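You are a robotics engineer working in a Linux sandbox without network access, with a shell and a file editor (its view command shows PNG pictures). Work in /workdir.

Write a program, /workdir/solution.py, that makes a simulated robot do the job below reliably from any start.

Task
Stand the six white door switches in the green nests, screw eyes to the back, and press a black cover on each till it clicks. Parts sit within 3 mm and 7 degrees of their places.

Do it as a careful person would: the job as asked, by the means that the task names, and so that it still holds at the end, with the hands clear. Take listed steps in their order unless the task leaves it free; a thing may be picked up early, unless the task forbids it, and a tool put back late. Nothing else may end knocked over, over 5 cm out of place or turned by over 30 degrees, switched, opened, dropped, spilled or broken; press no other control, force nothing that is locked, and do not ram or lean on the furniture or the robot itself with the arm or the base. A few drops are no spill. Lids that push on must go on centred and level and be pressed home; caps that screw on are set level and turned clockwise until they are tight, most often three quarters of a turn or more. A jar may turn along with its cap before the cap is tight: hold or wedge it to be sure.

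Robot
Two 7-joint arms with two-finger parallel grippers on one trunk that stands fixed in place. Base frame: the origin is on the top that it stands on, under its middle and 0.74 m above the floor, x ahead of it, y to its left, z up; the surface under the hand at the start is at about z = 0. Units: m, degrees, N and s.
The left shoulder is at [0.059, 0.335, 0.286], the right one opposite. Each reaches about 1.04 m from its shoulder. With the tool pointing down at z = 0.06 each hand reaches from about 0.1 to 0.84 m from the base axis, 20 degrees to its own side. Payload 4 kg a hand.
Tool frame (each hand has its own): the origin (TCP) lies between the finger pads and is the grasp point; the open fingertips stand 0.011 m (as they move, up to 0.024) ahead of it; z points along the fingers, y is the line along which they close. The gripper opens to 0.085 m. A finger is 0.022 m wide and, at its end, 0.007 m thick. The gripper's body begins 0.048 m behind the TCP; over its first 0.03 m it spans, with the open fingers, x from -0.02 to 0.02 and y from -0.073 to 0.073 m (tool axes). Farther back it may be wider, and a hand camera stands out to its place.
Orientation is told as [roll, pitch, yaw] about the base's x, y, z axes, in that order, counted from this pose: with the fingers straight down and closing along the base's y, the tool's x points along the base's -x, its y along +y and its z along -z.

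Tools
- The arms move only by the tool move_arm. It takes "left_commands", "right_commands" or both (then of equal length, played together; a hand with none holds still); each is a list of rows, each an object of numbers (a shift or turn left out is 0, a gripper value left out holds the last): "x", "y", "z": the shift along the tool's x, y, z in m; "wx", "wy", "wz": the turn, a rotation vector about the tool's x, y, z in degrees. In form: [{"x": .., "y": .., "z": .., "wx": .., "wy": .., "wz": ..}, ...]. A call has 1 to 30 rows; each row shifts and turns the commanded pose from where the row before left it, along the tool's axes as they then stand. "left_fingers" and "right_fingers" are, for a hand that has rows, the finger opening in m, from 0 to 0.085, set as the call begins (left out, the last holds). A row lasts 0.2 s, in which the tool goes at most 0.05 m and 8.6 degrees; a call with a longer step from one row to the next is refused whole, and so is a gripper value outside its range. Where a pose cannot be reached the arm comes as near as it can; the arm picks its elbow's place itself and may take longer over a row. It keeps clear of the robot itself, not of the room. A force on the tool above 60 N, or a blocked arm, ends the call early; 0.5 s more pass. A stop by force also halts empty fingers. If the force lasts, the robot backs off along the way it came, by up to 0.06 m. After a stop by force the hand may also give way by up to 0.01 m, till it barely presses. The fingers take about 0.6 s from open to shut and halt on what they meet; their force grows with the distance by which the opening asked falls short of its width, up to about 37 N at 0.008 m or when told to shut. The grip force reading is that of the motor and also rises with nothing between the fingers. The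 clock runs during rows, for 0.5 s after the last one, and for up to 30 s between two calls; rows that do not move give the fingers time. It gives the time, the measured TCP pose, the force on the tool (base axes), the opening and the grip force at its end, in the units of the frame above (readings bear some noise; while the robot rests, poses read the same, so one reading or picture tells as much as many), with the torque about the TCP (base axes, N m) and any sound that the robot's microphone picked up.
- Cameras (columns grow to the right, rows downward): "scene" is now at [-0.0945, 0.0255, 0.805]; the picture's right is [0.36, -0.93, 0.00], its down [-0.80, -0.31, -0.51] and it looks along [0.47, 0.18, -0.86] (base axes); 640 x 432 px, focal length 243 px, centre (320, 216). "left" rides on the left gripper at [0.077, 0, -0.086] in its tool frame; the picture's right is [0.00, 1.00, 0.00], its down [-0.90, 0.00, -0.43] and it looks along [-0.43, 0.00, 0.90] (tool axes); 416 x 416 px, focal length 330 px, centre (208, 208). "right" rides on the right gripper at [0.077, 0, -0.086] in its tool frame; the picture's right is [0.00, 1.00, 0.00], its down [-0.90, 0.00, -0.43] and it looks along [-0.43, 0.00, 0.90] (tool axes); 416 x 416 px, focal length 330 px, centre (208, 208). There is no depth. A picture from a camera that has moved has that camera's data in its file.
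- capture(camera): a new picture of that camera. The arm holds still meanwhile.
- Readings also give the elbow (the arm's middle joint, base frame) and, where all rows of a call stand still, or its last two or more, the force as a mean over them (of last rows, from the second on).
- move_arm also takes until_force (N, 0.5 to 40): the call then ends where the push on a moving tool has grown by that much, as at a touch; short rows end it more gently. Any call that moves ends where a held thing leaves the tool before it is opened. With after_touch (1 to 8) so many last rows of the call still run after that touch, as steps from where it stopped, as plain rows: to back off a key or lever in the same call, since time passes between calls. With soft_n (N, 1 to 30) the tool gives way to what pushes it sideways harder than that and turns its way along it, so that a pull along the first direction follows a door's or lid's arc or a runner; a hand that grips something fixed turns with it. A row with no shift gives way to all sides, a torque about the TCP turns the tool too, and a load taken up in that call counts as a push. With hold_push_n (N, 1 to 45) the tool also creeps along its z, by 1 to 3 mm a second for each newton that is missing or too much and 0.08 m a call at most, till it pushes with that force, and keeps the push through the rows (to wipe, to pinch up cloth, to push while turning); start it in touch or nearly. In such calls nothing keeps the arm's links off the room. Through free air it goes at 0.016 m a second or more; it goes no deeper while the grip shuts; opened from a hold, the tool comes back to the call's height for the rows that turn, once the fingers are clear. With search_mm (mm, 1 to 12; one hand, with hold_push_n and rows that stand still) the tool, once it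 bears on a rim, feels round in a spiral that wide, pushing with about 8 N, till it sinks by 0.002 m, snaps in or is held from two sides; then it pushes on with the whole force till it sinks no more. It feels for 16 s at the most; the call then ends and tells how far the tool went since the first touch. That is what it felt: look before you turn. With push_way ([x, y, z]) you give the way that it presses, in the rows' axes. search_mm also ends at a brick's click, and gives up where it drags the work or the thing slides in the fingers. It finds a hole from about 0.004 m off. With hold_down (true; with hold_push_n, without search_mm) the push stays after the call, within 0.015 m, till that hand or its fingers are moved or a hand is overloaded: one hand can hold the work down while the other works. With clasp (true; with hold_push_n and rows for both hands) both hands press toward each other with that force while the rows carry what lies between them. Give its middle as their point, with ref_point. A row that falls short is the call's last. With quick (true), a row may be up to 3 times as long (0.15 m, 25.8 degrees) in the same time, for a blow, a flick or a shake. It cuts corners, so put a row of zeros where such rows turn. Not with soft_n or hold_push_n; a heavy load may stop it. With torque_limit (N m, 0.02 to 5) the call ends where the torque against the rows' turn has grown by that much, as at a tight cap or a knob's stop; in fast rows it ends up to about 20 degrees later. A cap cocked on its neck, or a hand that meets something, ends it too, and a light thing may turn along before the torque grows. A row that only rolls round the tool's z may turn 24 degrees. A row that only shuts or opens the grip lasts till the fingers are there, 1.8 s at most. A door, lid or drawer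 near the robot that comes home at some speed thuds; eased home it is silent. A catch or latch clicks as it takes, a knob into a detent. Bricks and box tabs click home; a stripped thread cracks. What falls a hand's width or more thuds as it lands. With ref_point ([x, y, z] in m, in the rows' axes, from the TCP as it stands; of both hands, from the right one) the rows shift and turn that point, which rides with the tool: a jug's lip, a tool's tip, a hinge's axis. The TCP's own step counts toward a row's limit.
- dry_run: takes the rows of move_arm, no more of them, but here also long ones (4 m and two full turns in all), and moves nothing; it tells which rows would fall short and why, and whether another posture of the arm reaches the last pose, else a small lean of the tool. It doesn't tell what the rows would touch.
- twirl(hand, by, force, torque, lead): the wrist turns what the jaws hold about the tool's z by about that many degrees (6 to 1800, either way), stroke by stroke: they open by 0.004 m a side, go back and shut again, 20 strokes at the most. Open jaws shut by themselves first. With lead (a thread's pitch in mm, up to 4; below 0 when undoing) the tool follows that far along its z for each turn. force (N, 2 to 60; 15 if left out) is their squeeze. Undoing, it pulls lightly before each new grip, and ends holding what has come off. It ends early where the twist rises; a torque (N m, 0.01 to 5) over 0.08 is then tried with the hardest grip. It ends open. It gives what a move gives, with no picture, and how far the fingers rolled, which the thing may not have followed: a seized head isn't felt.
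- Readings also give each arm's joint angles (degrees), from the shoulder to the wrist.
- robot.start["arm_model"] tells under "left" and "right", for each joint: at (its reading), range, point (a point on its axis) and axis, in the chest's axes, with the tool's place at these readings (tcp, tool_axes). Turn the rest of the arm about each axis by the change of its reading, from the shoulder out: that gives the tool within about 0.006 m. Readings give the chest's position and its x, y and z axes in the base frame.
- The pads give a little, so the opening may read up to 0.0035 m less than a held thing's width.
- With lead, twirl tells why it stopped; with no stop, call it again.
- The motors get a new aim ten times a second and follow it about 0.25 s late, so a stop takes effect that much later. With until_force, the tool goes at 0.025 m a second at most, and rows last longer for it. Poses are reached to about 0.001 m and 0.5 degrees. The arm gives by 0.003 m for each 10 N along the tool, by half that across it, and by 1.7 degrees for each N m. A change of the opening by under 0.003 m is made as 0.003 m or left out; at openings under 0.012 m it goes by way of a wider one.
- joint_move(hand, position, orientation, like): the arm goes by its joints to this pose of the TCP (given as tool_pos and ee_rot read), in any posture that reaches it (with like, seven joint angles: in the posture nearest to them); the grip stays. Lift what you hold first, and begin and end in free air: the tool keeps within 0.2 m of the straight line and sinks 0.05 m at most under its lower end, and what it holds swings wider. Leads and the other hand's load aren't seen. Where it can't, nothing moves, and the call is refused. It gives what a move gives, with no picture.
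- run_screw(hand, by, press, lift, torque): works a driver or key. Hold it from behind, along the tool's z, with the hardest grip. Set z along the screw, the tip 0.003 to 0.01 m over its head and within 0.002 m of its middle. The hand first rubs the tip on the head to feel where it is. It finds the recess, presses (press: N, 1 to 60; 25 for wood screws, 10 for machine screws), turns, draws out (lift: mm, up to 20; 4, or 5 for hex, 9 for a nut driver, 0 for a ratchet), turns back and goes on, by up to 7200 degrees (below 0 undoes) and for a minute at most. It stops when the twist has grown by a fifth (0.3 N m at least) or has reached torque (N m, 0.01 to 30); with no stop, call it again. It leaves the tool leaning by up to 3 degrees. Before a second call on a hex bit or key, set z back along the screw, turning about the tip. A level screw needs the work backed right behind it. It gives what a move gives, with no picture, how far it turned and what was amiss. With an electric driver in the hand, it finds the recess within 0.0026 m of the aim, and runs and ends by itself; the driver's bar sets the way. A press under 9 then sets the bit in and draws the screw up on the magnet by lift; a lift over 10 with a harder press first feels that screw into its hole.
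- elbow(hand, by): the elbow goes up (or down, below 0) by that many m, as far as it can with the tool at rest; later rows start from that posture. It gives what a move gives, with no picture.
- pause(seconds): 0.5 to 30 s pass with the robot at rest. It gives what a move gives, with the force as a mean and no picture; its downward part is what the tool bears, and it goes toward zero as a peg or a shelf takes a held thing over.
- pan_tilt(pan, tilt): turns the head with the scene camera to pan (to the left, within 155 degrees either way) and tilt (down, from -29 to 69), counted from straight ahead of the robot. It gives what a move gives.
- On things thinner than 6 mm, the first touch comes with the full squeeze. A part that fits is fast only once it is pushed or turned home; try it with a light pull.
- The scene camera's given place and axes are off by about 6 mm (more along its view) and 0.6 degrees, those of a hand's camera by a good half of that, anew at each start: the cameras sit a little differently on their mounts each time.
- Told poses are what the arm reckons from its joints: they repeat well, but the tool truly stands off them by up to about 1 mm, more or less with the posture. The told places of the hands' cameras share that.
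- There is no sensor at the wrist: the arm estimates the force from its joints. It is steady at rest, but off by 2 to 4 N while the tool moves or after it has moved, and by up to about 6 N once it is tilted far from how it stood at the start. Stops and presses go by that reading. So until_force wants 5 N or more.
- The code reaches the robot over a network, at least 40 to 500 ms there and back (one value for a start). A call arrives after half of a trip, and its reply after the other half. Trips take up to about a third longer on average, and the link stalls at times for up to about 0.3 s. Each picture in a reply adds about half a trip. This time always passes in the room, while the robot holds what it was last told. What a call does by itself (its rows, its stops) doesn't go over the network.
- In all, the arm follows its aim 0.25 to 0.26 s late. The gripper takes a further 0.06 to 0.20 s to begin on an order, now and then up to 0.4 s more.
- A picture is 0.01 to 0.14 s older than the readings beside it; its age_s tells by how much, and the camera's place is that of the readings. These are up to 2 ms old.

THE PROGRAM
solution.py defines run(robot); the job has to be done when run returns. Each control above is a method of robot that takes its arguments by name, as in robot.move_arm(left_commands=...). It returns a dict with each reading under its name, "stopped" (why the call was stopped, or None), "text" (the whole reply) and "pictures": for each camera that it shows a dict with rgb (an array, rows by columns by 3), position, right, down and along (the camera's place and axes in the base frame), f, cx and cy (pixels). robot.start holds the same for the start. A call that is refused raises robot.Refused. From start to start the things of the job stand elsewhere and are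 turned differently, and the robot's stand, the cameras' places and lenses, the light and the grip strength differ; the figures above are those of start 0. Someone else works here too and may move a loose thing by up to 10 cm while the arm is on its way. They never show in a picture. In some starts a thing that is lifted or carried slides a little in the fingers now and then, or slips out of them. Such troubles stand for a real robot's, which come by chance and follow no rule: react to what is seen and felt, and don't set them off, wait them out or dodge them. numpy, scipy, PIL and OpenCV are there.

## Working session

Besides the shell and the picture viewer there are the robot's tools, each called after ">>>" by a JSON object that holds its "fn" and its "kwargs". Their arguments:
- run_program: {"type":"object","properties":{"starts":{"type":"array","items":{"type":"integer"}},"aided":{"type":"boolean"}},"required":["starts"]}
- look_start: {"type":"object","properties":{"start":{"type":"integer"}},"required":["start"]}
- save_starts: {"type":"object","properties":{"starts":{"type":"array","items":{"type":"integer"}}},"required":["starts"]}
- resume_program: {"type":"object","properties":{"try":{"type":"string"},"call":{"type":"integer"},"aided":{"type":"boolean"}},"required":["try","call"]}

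Start 0 reads:
t: 0.0
left_tool_pos: [0.4957, 0.566, 0.257]
left_ee_rot: [0.0, 0.0, 0.1]
left_contact_force: [0.0, 0.0, 0.0]
left_ft_torque: [0.0, 0.0, 0.0]
left_grip_width: 0.0851
left_grasp_force: 0.1
left_joint angles: [-10.9, 28.9, 28.8, 80.2, -14.1, 74.4, -139.6]
left_elbow: [0.2609, 0.3749, 0.6531]
right_tool_pos: [0.376, -0.0126, 0.26]
right_ee_rot: [0.0, 0.0, 0.0]
right_contact_force: [0.0, 0.0, 0.0]
right_ft_torque: [0.0, 0.0, 0.0]
right_grip_width: 0.0851
right_grasp_force: 0.1
right_joint angles: [42.1, 21.4, -4.0, 88.8, 1.5, 69.8, 133.6]
right_elbow: [0.178, -0.2311, 0.6778]
chest position: [-0.0001, -0.0, 0.286]
chest axes: [[1.0, 0.0004, 0.0], [-0.0004, 1.0, 0.0], [0.0, 0.0, 1.0]]
head pan, tilt: [21.3, 59.4]
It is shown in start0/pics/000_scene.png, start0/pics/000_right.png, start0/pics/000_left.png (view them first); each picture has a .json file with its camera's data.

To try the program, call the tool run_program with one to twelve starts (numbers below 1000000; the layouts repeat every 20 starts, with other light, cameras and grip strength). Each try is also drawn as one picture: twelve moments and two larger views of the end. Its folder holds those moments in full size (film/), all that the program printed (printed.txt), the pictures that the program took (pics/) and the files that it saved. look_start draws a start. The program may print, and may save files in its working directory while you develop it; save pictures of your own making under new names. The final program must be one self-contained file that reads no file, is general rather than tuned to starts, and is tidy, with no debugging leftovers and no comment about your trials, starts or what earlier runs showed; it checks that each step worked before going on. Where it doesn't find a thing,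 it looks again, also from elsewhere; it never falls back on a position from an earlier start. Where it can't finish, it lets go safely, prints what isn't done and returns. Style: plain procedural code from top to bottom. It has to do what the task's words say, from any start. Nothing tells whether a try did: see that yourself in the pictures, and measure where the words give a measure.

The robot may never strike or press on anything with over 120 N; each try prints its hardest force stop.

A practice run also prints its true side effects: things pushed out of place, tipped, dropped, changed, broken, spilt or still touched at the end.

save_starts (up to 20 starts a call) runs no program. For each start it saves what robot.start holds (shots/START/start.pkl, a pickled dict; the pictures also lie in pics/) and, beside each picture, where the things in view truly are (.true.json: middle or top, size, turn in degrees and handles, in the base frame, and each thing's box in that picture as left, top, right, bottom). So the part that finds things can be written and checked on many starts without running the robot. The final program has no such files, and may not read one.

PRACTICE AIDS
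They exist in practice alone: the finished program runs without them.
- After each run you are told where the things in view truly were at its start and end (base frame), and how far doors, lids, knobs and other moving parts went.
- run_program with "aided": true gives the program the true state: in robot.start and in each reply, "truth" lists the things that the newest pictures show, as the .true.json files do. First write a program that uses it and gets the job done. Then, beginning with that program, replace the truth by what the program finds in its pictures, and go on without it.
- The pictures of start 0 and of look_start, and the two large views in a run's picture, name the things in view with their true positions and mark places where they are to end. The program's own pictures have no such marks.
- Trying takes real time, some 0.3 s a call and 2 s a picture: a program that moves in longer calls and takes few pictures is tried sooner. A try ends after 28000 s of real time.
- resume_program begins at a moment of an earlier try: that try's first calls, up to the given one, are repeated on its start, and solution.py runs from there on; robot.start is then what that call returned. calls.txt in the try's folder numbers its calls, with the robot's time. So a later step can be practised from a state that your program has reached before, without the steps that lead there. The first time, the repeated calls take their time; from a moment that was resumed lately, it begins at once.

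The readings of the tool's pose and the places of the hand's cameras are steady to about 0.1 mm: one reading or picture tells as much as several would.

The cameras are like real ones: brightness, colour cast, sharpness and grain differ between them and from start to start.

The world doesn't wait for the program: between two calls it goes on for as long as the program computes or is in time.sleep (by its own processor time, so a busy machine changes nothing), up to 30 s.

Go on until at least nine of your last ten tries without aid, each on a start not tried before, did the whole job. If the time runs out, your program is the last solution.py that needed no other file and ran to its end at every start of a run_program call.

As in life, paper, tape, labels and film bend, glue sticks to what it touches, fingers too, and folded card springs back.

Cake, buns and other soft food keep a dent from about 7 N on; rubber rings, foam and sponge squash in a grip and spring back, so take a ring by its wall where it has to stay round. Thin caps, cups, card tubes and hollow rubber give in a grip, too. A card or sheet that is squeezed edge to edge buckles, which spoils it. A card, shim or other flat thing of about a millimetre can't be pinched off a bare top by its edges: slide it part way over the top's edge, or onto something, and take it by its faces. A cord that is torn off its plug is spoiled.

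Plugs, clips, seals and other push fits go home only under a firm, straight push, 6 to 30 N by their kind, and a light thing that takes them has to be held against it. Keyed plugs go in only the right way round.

```bash
cd /workdir; ls -laR . | head -50; cat start0/pics/*.json; nproc; python3 -c "import cv2,scipy,numpy;print(cv2.__version__,scipy.__version__,numpy.__version__)"
```

```text
.:
total 16
drwxr-xr-x  4 agent agent 4096 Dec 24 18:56 .
drwxr-xr-x 22 root  root  4096 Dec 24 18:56 ..
drwxr-xr-x  2 agent agent 4096 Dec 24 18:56 pics
drwxr-xr-x  3 agent agent 4096 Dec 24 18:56 start0

./pics:
total 8
drwxr-xr-x 2 agent agent 4096 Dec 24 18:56 .
drwxr-xr-x 4 agent agent 4096 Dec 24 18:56 ..

./start0:
total 12
drwxr-xr-x 3 agent agent 4096 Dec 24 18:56 .
drwxr-xr-x 4 agent agent 4096 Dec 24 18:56 ..
drwxr-xr-x 2 agent agent 4096 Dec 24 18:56 pics

./start0/pics:
total 896
drwxr-xr-x 2 agent agent   4096 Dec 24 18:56 .
drwxr-xr-x 3 agent agent   4096 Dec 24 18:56 ..
-rw-r--r-- 1 agent agent    196 Jan  1  1970 000_left.json
-rw-r--r-- 1 agent agent 221603 Jan  1  1970 000_left.png
-rw-r--r-- 1 agent agent    193 Jan  1  1970 000_right.json
-rw-r--r-- 1 agent agent 214432 Jan  1  1970 000_right.png
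-rw-r--r-- 1 agent agent    197 Jan  1  1970 000_scene.json
-rw-r--r-- 1 agent agent 451763 Jan  1  1970 000_scene.png
{"position": [0.4195, 0.5675, 0.3428], "right": [-0.001, 1.0, -0.0017], "down": [0.9021, 0.0017, 0.4315], "along": [0.4315, -0.0012, -0.9021], "f": 329.8, "cx": 208.0, "cy": 208.0, "age_s": 0.092}{"position": [0.299, -0.0133, 0.3465], "right": [0.0, 1.0, -0.0012], "down": [0.9026, 0.0005, 0.4305], "along": [0.4305, -0.0012, -0.9026], "f": 329.8, "cx": 208.0, "cy": 208.0, "age_s": 0.109}{"position": [-0.0945, 0.0255, 0.805], "right": [0.3632, -0.9317, 0.0], "down": [-0.8021, -0.3127, -0.5087], "along": [0.474, 0.1848, -0.8609], "f": 242.9, "cx": 320.0, "cy": 216.0, "age_s": 0.107}2
4.12.0 1.16.1 2.3.5
```

View /workdir/start0/pics/000_scene.png

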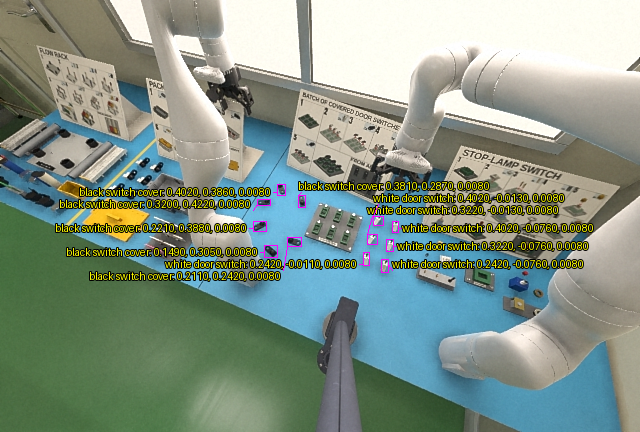

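View /workdir/start0/pics/000_right.png

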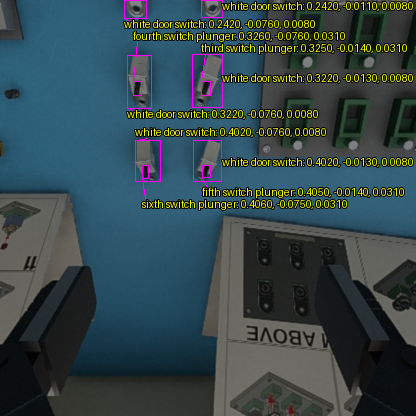

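View /workdir/start0/pics/000_left.png

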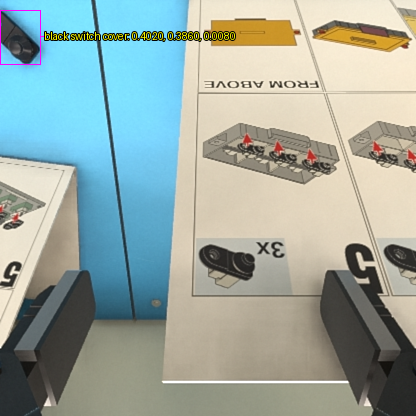

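>>> {"fn": "save_starts", "kwargs": {"starts": [0,1,2,3,4,5,6,7,8,9,10,11,12,13,14,15,16,17,18,19]}}

```text
shots/0: start.pkl, pics/000_scene.true.json, pics/000_right.true.json, pics/000_left.true.json
shots/1: start.pkl, pics/000_scene.true.json, pics/000_right.true.json, pics/000_left.true.json
shots/2: start.pkl, pics/000_scene.true.json, pics/000_right.true.json, pics/000_left.true.json
shots/3: start.pkl, pics/000_scene.true.json, pics/000_right.true.json, pics/000_left.true.json
shots/4: start.pkl, pics/000_scene.true.json, pics/000_right.true.json, pics/000_left.true.json
shots/5: start.pkl, pics/000_scene.true.json, pics/000_right.true.json, pics/000_left.true.json
shots/6: start.pkl, pics/000_scene.true.json, pics/000_right.true.json, pics/000_left.true.json
shots/7: start.pkl, pics/000_scene.true.json, pics/000_right.true.json, pics/000_left.true.json
shots/8: start.pkl, pics/000_scene.true.json, pics/000_right.true.json, pics/000_left.true.json
shots/9: start.pkl, pics/000_scene.true.json, pics/000_right.true.json, pics/000_left.true.json
shots/10: start.pkl, pics/000_scene.true.json, pics/000_right.true.json, pics/000_left.true.json
shots/11: start.pkl, pics/000_scene.true.json, pics/000_right.true.json, pics/000_left.true.json
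shots/12: start.pkl, pics/000_scene.true.json, pics/000_right.true.json, pics/000_left.true.json
shots/13: start.pkl, pics/000_scene.true.json, pics/000_right.true.json, pics/000_left.true.json
shots/14: start.pkl, pics/000_scene.true.json, pics/000_right.true.json, pics/000_left.true.json
shots/15: start.pkl, pics/000_scene.true.json, pics/000_right.true.json, pics/000_left.true.json
shots/16: start.pkl, pics/000_scene.true.json, pics/000_right.true.json, pics/000_left.true.json
shots/17: start.pkl, pics/000_scene.true.json, pics/000_right.true.json, pics/000_left.true.json
shots/18: start.pkl, pics/000_scene.true.json, pics/000_right.true.json, pics/000_left.true.json
shots/19: start.pkl, pics/000_scene.true.json, pics/000_right.true.json, pics/000_left.true.json
```

```bash
cd /workdir; ls -R shots/0; python3 -c "
import json,pickle
for c in ['scene','right','left']:
    print(c); 
    d=json.load(open(f'shots/0/pics/000_{c}.true.json'))
    if isinstance(d,list):
        for x in d: print(x)
    else: print(json.dumps(d,indent=0)[:6000])
s=pickle.load(open('shots/0/start.pkl','rb'))
for k,v in s.items():
    if k!='pictures': print(k,repr(v))
for k,v in s['pictures'].items(): print(k,{a:(b if a!='rgb' else b.shape) for a,b in v.items()})
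"
```

```text
shots/0:
pics
start.pkl

shots/0/pics:
000_left.json
000_left.png
000_left.true.json
000_right.json
000_right.png
000_right.true.json
000_scene.json
000_scene.png
000_scene.true.json
scene
{
"time_s": 0.0,
"things": [
{
"name": "white door switch",
"centre": [
0.242,
-0.011,
0.008
],
"size": [
0.045,
0.018,
0.028
],
"yaw": 13.0,
"tilt": 43,
"foot_top_z": [
-0.018,
0.033
],
"box": [
363,
252,
369,
265
]
},
{
"name": "white door switch",
"centre": [
0.242,
-0.076,
0.008
],
"size": [
0.045,
0.018,
0.028
],
"yaw": 1.0,
"tilt": 43,
"foot_top_z": [
-0.018,
0.033
],
"box": [
381,
259,
388,
272
]
},
{
"name": "white door switch",
"centre": [
0.322,
-0.013,
0.008
],
"size": [
0.045,
0.018,
0.028
],
"yaw": -20.0,
"tilt": 43,
"foot_top_z": [
-0.018,
0.033
],
"box": [
367,
234,
377,
244
]
},
{
"name": "white door switch",
"centre": [
0.322,
-0.076,
0.008
],
"size": [
0.045,
0.018,
0.028
],
"yaw": -4.0,
"tilt": 43,
"foot_top_z": [
-0.018,
0.033
],
"box": [
386,
239,
393,
251
]
},
{
"name": "white door switch",
"centre": [
0.402,
-0.013,
0.008
],
"size": [
0.045,
0.018,
0.028
],
"yaw": -20.0,
"tilt": 43,
"foot_top_z": [
-0.018,
0.033
],
"box": [
373,
216,
383,
225
]
},
{
"name": "white door switch",
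"centre": [
0.402,
-0.076,
0.008
],
"size": [
0.045,
0.018,
0.028
],
"yaw": 7.0,
"tilt": 43,
"foot_top_z": [
-0.018,
0.033
],
"box": [
392,
221,
398,
232
]
},
{
"name": "black switch cover",
"centre": [
0.402,
0.386,
0.008
],
"size": [
0.05,
0.022,
0.015
],
"yaw": -137.0,
"tilt": 0,
"foot_top_z": [
0.0,
0.015
],
"box": [
277,
184,
285,
195
]
},
{
"name": "black switch cover",
"centre": [
0.221,
0.388,
0.008
],
"size": [
0.05,
0.022,
0.015
],
"yaw": 145.0,
"tilt": 0,
"foot_top_z": [
0.0,
0.015
],
"box": [
253,
221,
266,
231
]
},
{
"name": "black switch cover",
"centre": [
0.32,
0.422,
0.008
],
"size": [
0.05,
0.022,
0.015
],
"yaw": 117.0,
"tilt": 0,
"foot_top_z": [
0.0,
0.015
],
"box": [
257,
199,
270,
205
]
},
{
"name": "black switch cover",
"centre": [
0.381,
0.287,
0.008
],
"size": [
0.05,
0.022,
0.015
],
"yaw": 33.0,
"tilt": 0,
"foot_top_z": [
0.0,
0.015
],
"box": [
298,
195,
305,
207
]
},
{
"name": "black switch cover",
"centre": [
0.211,
0.242,
0.008
],
"size": [
0.05,
0.022,
0.015
],
"yaw": -86.0,
"tilt": 0,
"foot_top_z": [
0.0,
0.015
],
"box": [
287,
237,
301,
246
]
},
{
"name": "black switch cover",
"centre": [
0.149,
0.305,
0.008
],
"size": [
0.05,
0.022,
0.015
],
"yaw": 71.0,
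"tilt": 0,
"foot_top_z": [
0.0,
0.015
],
"box": [
264,
245,
277,
257
]
},
{
"name": "fifth switch plunger",
"centre": [
0.405,
-0.014,
0.031
],
"handles": [
[
0.409,
-0.015,
0.035
]
],
"moves": "slides",
"axis": [
-0.64,
0.23,
-0.73
],
"now": 0.0,
"shut_open": [
0.0,
0.008
]
},
{
"name": "third switch plunger",
"centre": [
0.325,
-0.014,
0.031
],
"handles": [
[
0.329,
-0.015,
0.035
]
],
"moves": "slides",
"axis": [
-0.64,
0.23,
-0.73
],
"now": 0.0,
"shut_open": [
0.0,
0.008
]
},
{
"name": "sixth switch plunger",
"centre": [
0.406,
-0.075,
0.031
],
"handles": [
[
0.41,
-0.075,
0.035
]
],
"moves": "slides",
"axis": [
-0.68,
-0.08,
-0.73
],
"now": 0.0,
"shut_open": [
0.0,
0.008
]
},
{
"name": "fourth switch plunger",
"centre": [
0.326,
-0.076,
0.031
],
"handles": [
[
0.33,
-0.077,
0.035
]
],
"moves": "slides",
"axis": [
-0.68,
0.05,
-0.73
],
"now": 0.0,
"shut_open": [
0.0,
0.008
]
}
]
}
right
{
"time_s": 0.0,
"things": [
{
"name": "white door switch",
"centre": [
0.242,
-0.011,
0.008
],
"size": [
0.045,
0.018,
0.028
],
"yaw": 13.0,
"tilt": 43,
"foot_top_z": [
-0.018,
0.033
],
"box": [
201,
0,
222,
17
]
},
{
"name": "white door switch",
"centre": [
0.242,
-0.076,
0.008
],
"size": [
0.045,
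0.018,
0.028
],
"yaw": 1.0,
"tilt": 43,
"foot_top_z": [
-0.018,
0.033
],
"box": [
124,
0,
146,
18
]
},
{
"name": "white door switch",
"centre": [
0.322,
-0.013,
0.008
],
"size": [
0.045,
0.018,
0.028
],
"yaw": -20.0,
"tilt": 43,
"foot_top_z": [
-0.018,
0.033
],
"box": [
192,
54,
222,
107
]
},
{
"name": "white door switch",
"centre": [
0.322,
-0.076,
0.008
],
"size": [
0.045,
0.018,
0.028
],
"yaw": -4.0,
"tilt": 43,
"foot_top_z": [
-0.018,
0.033
],
"box": [
127,
55,
151,
108
]
},
{
"name": "white door switch",
"centre": [
0.402,
-0.013,
0.008
],
"size": [
0.045,
0.018,
0.028
],
"yaw": -20.0,
"tilt": 43,
"foot_top_z": [
-0.018,
0.033
],
"box": [
193,
140,
221,
181
]
},
{
"name": "white door switch",
"centre": [
0.402,
-0.076,
0.008
],
"size": [
0.045,
0.018,
0.028
],
"yaw": 7.0,
"tilt": 43,
"foot_top_z": [
-0.018,
0.033
],
"box": [
135,
140,
160,
181
]
},
{
"name": "black switch cover",
"centre": [
0.402,
0.386,
0.008
],
"size": [
0.05,
0.022,
0.015
],
"yaw": -137.0,
"tilt": 0,
"foot_top_z": [
0.0,
0.015
]
},
{
"name": "black switch cover",
"centre": [
0.221,
0.388,
0.008
],
"size": [
0.05,
0.022,
0.015
],
"yaw": 145.0,
"tilt": 0,
"foot_top_z": [
0.0,
0.015
]
},
{
"name": "black switch cover",
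"centre": [
0.32,
0.422,
0.008
],
"size": [
0.05,
0.022,
0.015
],
"yaw": 117.0,
"tilt": 0,
"foot_top_z": [
0.0,
0.015
]
},
{
"name": "black switch cover",
"centre": [
0.381,
0.287,
0.008
],
"size": [
0.05,
0.022,
0.015
],
"yaw": 33.0,
"tilt": 0,
"foot_top_z": [
0.0,
0.015
]
},
{
"name": "black switch cover",
"centre": [
0.211,
0.242,
0.008
],
"size": [
0.05,
0.022,
0.015
],
"yaw": -86.0,
"tilt": 0,
"foot_top_z": [
0.0,
0.015
]
},
{
"name": "black switch cover",
"centre": [
0.149,
0.305,
0.008
],
"size": [
0.05,
0.022,
0.015
],
"yaw": 71.0,
"tilt": 0,
"foot_top_z": [
0.0,
0.015
]
},
{
"name": "fifth switch plunger",
"centre": [
0.405,
-0.014,
0.031
],
"handles": [
[
0.409,
-0.015,
0.035
]
],
"moves": "slides",
"axis": [
-0.64,
0.23,
-0.73
],
"now": 0.0,
"shut_open": [
0.0,
0.008
],
"box": [
202,
165,
210,
177
]
},
{
"name": "third switch plunger",
"centre": [
0.325,
-0.014,
0.031
],
"handles": [
[
0.329,
-0.015,
0.035
]
],
"moves": "slides",
"axis": [
-0.64,
0.23,
-0.73
],
"now": 0.0,
"shut_open": [
0.0,
0.008
],
"box": [
201,
81,
210,
95
]
},
{
"name": "sixth switch plunger",
"centre": [
0.406,
-0.075,
0.031
],
"handles": [
[
0.41,
-0.075,
0.035
]
],
"moves": "slides",
"axis": [
-0.68,
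-0.08,
-0.73
],
"now": 0.0,
"shut_open": [
0.0,
0.008
],
"box": [
142,
165,
148,
178
]
},
{
"name": "fourth switch plunger",
"centre": [
0.326,
-0.076,
0.031
],
"handles": [
[
0.33,
-0.077,
0.035
]
],
"moves": "slides",
"axis": [
-0.68,
0.05,
-0.73
],
"now": 0.0,
"shut_open": [
0.0,
0.008
],
"box": [
133,
81,
141,
95
]
}
]
}
left
{
"time_s": 0.0,
"things": [
{
"name": "white door switch",
"centre": [
0.242,
-0.011,
0.008
],
"size": [
0.045,
0.018,
0.028
],
"yaw": 13.0,
"tilt": 43,
"foot_top_z": [
-0.018,
0.033
]
},
{
"name": "white door switch",
"centre": [
0.242,
-0.076,
0.008
],
"size": [
0.045,
0.018,
0.028
],
"yaw": 1.0,
"tilt": 43,
"foot_top_z": [
-0.018,
0.033
]
},
{
"name": "white door switch",
"centre": [
0.322,
-0.013,
0.008
],
"size": [
0.045,
0.018,
0.028
],
"yaw": -20.0,
"tilt": 43,
"foot_top_z": [
-0.018,
0.033
]
},
{
"name": "white door switch",
"centre": [
0.322,
-0.076,
0.008
],
"size": [
0.045,
0.018,
0.028
],
"yaw": -4.0,
"tilt": 43,
"foot_top_z": [
-0.018,
0.033
]
},
{
"name": "white door switch",
"centre": [
0.402,
-0.013,
0.008
],
"size": [
0.045,
0.018,
0.028
],
"yaw": -20.0,
"tilt": 43,
"foot_top_z": [
-0.018,
0.033
]
},
{
"name": "white door switch",
"centre": [
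0.402,
-0.076,
0.008
],
"size": [
0.045,
0.018,
0.028
],
"yaw": 7.0,
"tilt": 43,
"foot_top_z": [
-0.018,
0.033
]
},
{
"name": "black switch cover",
"centre": [
0.402,
0.386,
0.008
],
"size": [
0.05,
0.022,
0.015
],
"yaw": -137.0,
"tilt": 0,
"foot_top_z": [
0.0,
0.015
],
"box": [
0,
10,
40,
64
]
},
{
"name": "black switch cover",
"centre": [
0.221,
0.388,
0.008
],
"size": [
0.05,
0.022,
0.015
],
"yaw": 145.0,
"tilt": 0,
"foot_top_z": [
0.0,
0.015
]
},
{
"name": "black switch cover",
"centre": [
0.32,
0.422,
0.008
],
"size": [
0.05,
0.022,
0.015
],
"yaw": 117.0,
"tilt": 0,
"foot_top_z": [
0.0,
0.015
]
},
{
"name": "black switch cover",
"centre": [
0.381,
0.287,
0.008
],
"size": [
0.05,
0.022,
0.015
],
"yaw": 33.0,
"tilt": 0,
"foot_top_z": [
0.0,
0.015
]
},
{
"name": "black switch cover",
"centre": [
0.211,
0.242,
0.008
],
"size": [
0.05,
0.022,
0.015
],
"yaw": -86.0,
"tilt": 0,
"foot_top_z": [
0.0,
0.015
]
},
{
"name": "black switch cover",
"centre": [
0.149,
0.305,
0.008
],
"size": [
0.05,
0.022,
0.015
],
"yaw": 71.0,
"tilt": 0,
"foot_top_z": [
0.0,
0.015
]
},
{
"name": "fifth switch plunger",
"centre": [
0.405,
-0.014,
0.031
],
"handles": [
[
0.409,
-0.015,
0.035
]
],
"moves": "slides",
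"axis": [
-0.64,
0.23,
-0.73
],
"now": 0.0,
"shut_open": [
0.0,
0.008
]
},
{
"name": "third switch plunger",
"centre": [
0.325,
-0.014,
0.031
],
"handles": [
[
0.329,
-0.015,
0.035
]
],
"moves": "slides",
"axis": [
-0.64,
0.23,
-0.73
],
"now": 0.0,
"shut_open": [
0.0,
0.008
]
},
{
"name": "sixth switch plunger",
"centre": [
0.406,
-0.075,
0.031
],
"handles": [
[
0.41,
-0.075,
0.035
]
],
"moves": "slides",
"axis": [
-0.68,
-0.08,
-0.73
],
"now": 0.0,
"shut_open": [
0.0,
0.008
]
},
{
"name": "fourth switch plunger",
"centre": [
0.326,
-0.076,
0.031
],
"handles": [
[
0.33,
-0.077,
0.035
]
],
"moves": "slides",
"axis": [
-0.68,
0.05,
-0.73
],
"now": 0.0,
"shut_open": [
0.0,
0.008
]
}
]
}
stopped None
text 't: 0.0\nleft_tool_pos: [0.4957, 0.566, 0.257]\nleft_ee_rot: [0.0, 0.0, 0.1]\nleft_contact_force: [0.0, 0.0, 0.0]\nleft_ft_torque: [0.0, 0.0, 0.0]\nleft_grip_width: 0.0851\nleft_grasp_force: 0.1\nleft_joint angles: [-10.9, 28.9, 28.8, 80.2, -14.1, 74.4, -139.6]\nleft_elbow: [0.2609, 0.3749, 0.6531]\nright_tool_pos: [0.376, -0.0126, 0.26]\nright_ee_rot: [0.0, 0.0, 0.0]\nright_contact_force: [0.0, 0.0, 0.0]\nright_ft_torque: [0.0, 0.0, 0.0]\nright_grip_width: 0.0851\nright_grasp_force: 0.1\nright_joint angles: [42.1, 21.4, -4.0, 88.8, 1.5, 69.8, 133.6]\nright_elbow: [0.178, -0.2311, 0.6778]\nchest position: [-0.0001, -0.0, 0.286]\nchest axes: [[1.0, 0.0004, 0.0], [-0.0004, 1.0, 0.0], [0.0, 0.0, 1.0]]\nhead pan, tilt: [21.3, 59.4]'
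t 0.0
left_tool_pos [0.4957, 0.566, 0.257]
left_ee_rot [0.0, 0.0, 0.1]
left_contact_force [0.0, 0.0, 0.0]
left_ft_torque [0.0, 0.0, 0.0]
left_grip_width 0.0851
left_grasp_force 0.1
left_joint angles [-10.9, 28.9, 28.8, 80.2, -14.1, 74.4, -139.6]
left_elbow [0.2609, 0.3749, 0.6531]
right_tool_pos [0.376, -0.0126, 0.26]
right_ee_rot [0.0, 0.0, 0.0]
right_contact_force [0.0, 0.0, 0.0]
right_ft_torque [0.0, 0.0, 0.0]
right_grip_width 0.0851
right_grasp_force 0.1
right_joint angles [42.1, 21.4, -4.0, 88.8, 1.5, 69.8, 133.6]
right_elbow [0.178, -0.2311, 0.6778]
chest position [-0.0001, -0.0, 0.286]
chest axes [[1.0, 0.0004, 0.0], [-0.0004, 1.0, 0.0], [0.0, 0.0, 1.0]]
head pan, tilt [21.3, 59.4]
arm_model {'left': {'at': [-10.86, 28.93, 28.81, 80.22, -14.05, 74.38, -139.64], 'range': [[-175.0, 175.0], [-126.0, 126.0], [-175.0, 175.0], [2.0, 145.0], [-175.0, 175.0], [-117.0, 117.0], [-175.0, 175.0]], 'point': [[0.06, 0.33, -0.1283], [0.059, 0.3353, 0.0], [0.1577, 0.3607, 0.1842], [0.2614, 0.3749, 0.3668], [0.4179, 0.5001, 0.3092], [0.4957, 0.5661, 0.2807], [0.496, 0.5659, 0.1133]], 'axis': [[0.0, 0.0, -1.0], [-0.1884, 0.9821, 0.0], [0.4751, 0.0912, 0.8752], [-0.5794, 0.781, 0.2332], [0.7334, 0.6243, -0.269], [-0.6484, 0.7613, -0.0007], [0.0007, -0.0003, -1.0]], 'slides': [False, False, False, False, False, False, False], 'tcp': [0.4961, 0.5658, -0.0288], 'tool_axes': [[-1.0, -0.0011, -0.0007], [-0.0011, 1.0, -0.0003], [0.0007, -0.0003, -1.0]]}, 'right': {'at': [42.09, 21.44, -4.05, 88.79, 1.55, 69.82, 133.6], 'range': [[-175.0, 175.0], [-126.0, 126.0], [-175.0, 175.0], [2.0, 145.0], [-175.0, 175.0], [-117.0, 117.0], [-175.0, 175.0]], 'point': [[0.06, -0.33, -0.1283], [0.0636, -0.334, 0.0], [0.1249, -0.2872, 0.1959], [0.1774, -0.2312, 0.3918], [0.3078, -0.0851, 0.3201], [0.3762,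 -0.0129, 0.2836], [0.376, -0.0128, 0.1161]], 'axis': [[0.0, 0.0, 1.0], [-0.6703, 0.7421, 0.0], [-0.2712, -0.245, -0.9308], [-0.7174, 0.6962, 0.0258], [-0.6472, -0.6798, 0.3449], [-0.7241, 0.6897, 0.0005], [0.0003, -0.0004, 1.0]], 'slides': [False, False, False, False, False, False, False], 'tcp': [0.376, -0.0127, -0.0259], 'tool_axes': [[-1.0, 0.0, 0.0003], [0.0, 1.0, 0.0004], [-0.0003, 0.0004, -1.0]]}}
scene {'position': array([-0.0945,  0.0255,  0.805 ]), 'right': array([ 0.3632, -0.9317,  0.    ]), 'down': array([-0.8021, -0.3127, -0.5087]), 'along': array([ 0.474 ,  0.1848, -0.8609]), 'f': 242.9, 'cx': 320.0, 'cy': 216.0, 'age_s': 0.107, 'rgb': (432, 640, 3)}
right {'position': array([ 0.299 , -0.0133,  0.3465]), 'right': array([ 0.    ,  1.    , -0.0012]), 'down': array([9.026e-01, 5.000e-04, 4.305e-01]), 'along': array([ 0.4305, -0.0012, -0.9026]), 'f': 329.8, 'cx': 208.0, 'cy': 208.0, 'age_s': 0.109, 'rgb': (416, 416, 3)}
left {'position': array([0.4195, 0.5675, 0.3428]), 'right': array([-0.001 ,  1.    , -0.0017]), 'down': array([0.9021, 0.0017, 0.4315]), 'along': array([ 0.4315, -0.0012, -0.9021]), 'f': 329.8, 'cx': 208.0, 'cy': 208.0, 'age_s': 0.092, 'rgb': (416, 416, 3)}
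```

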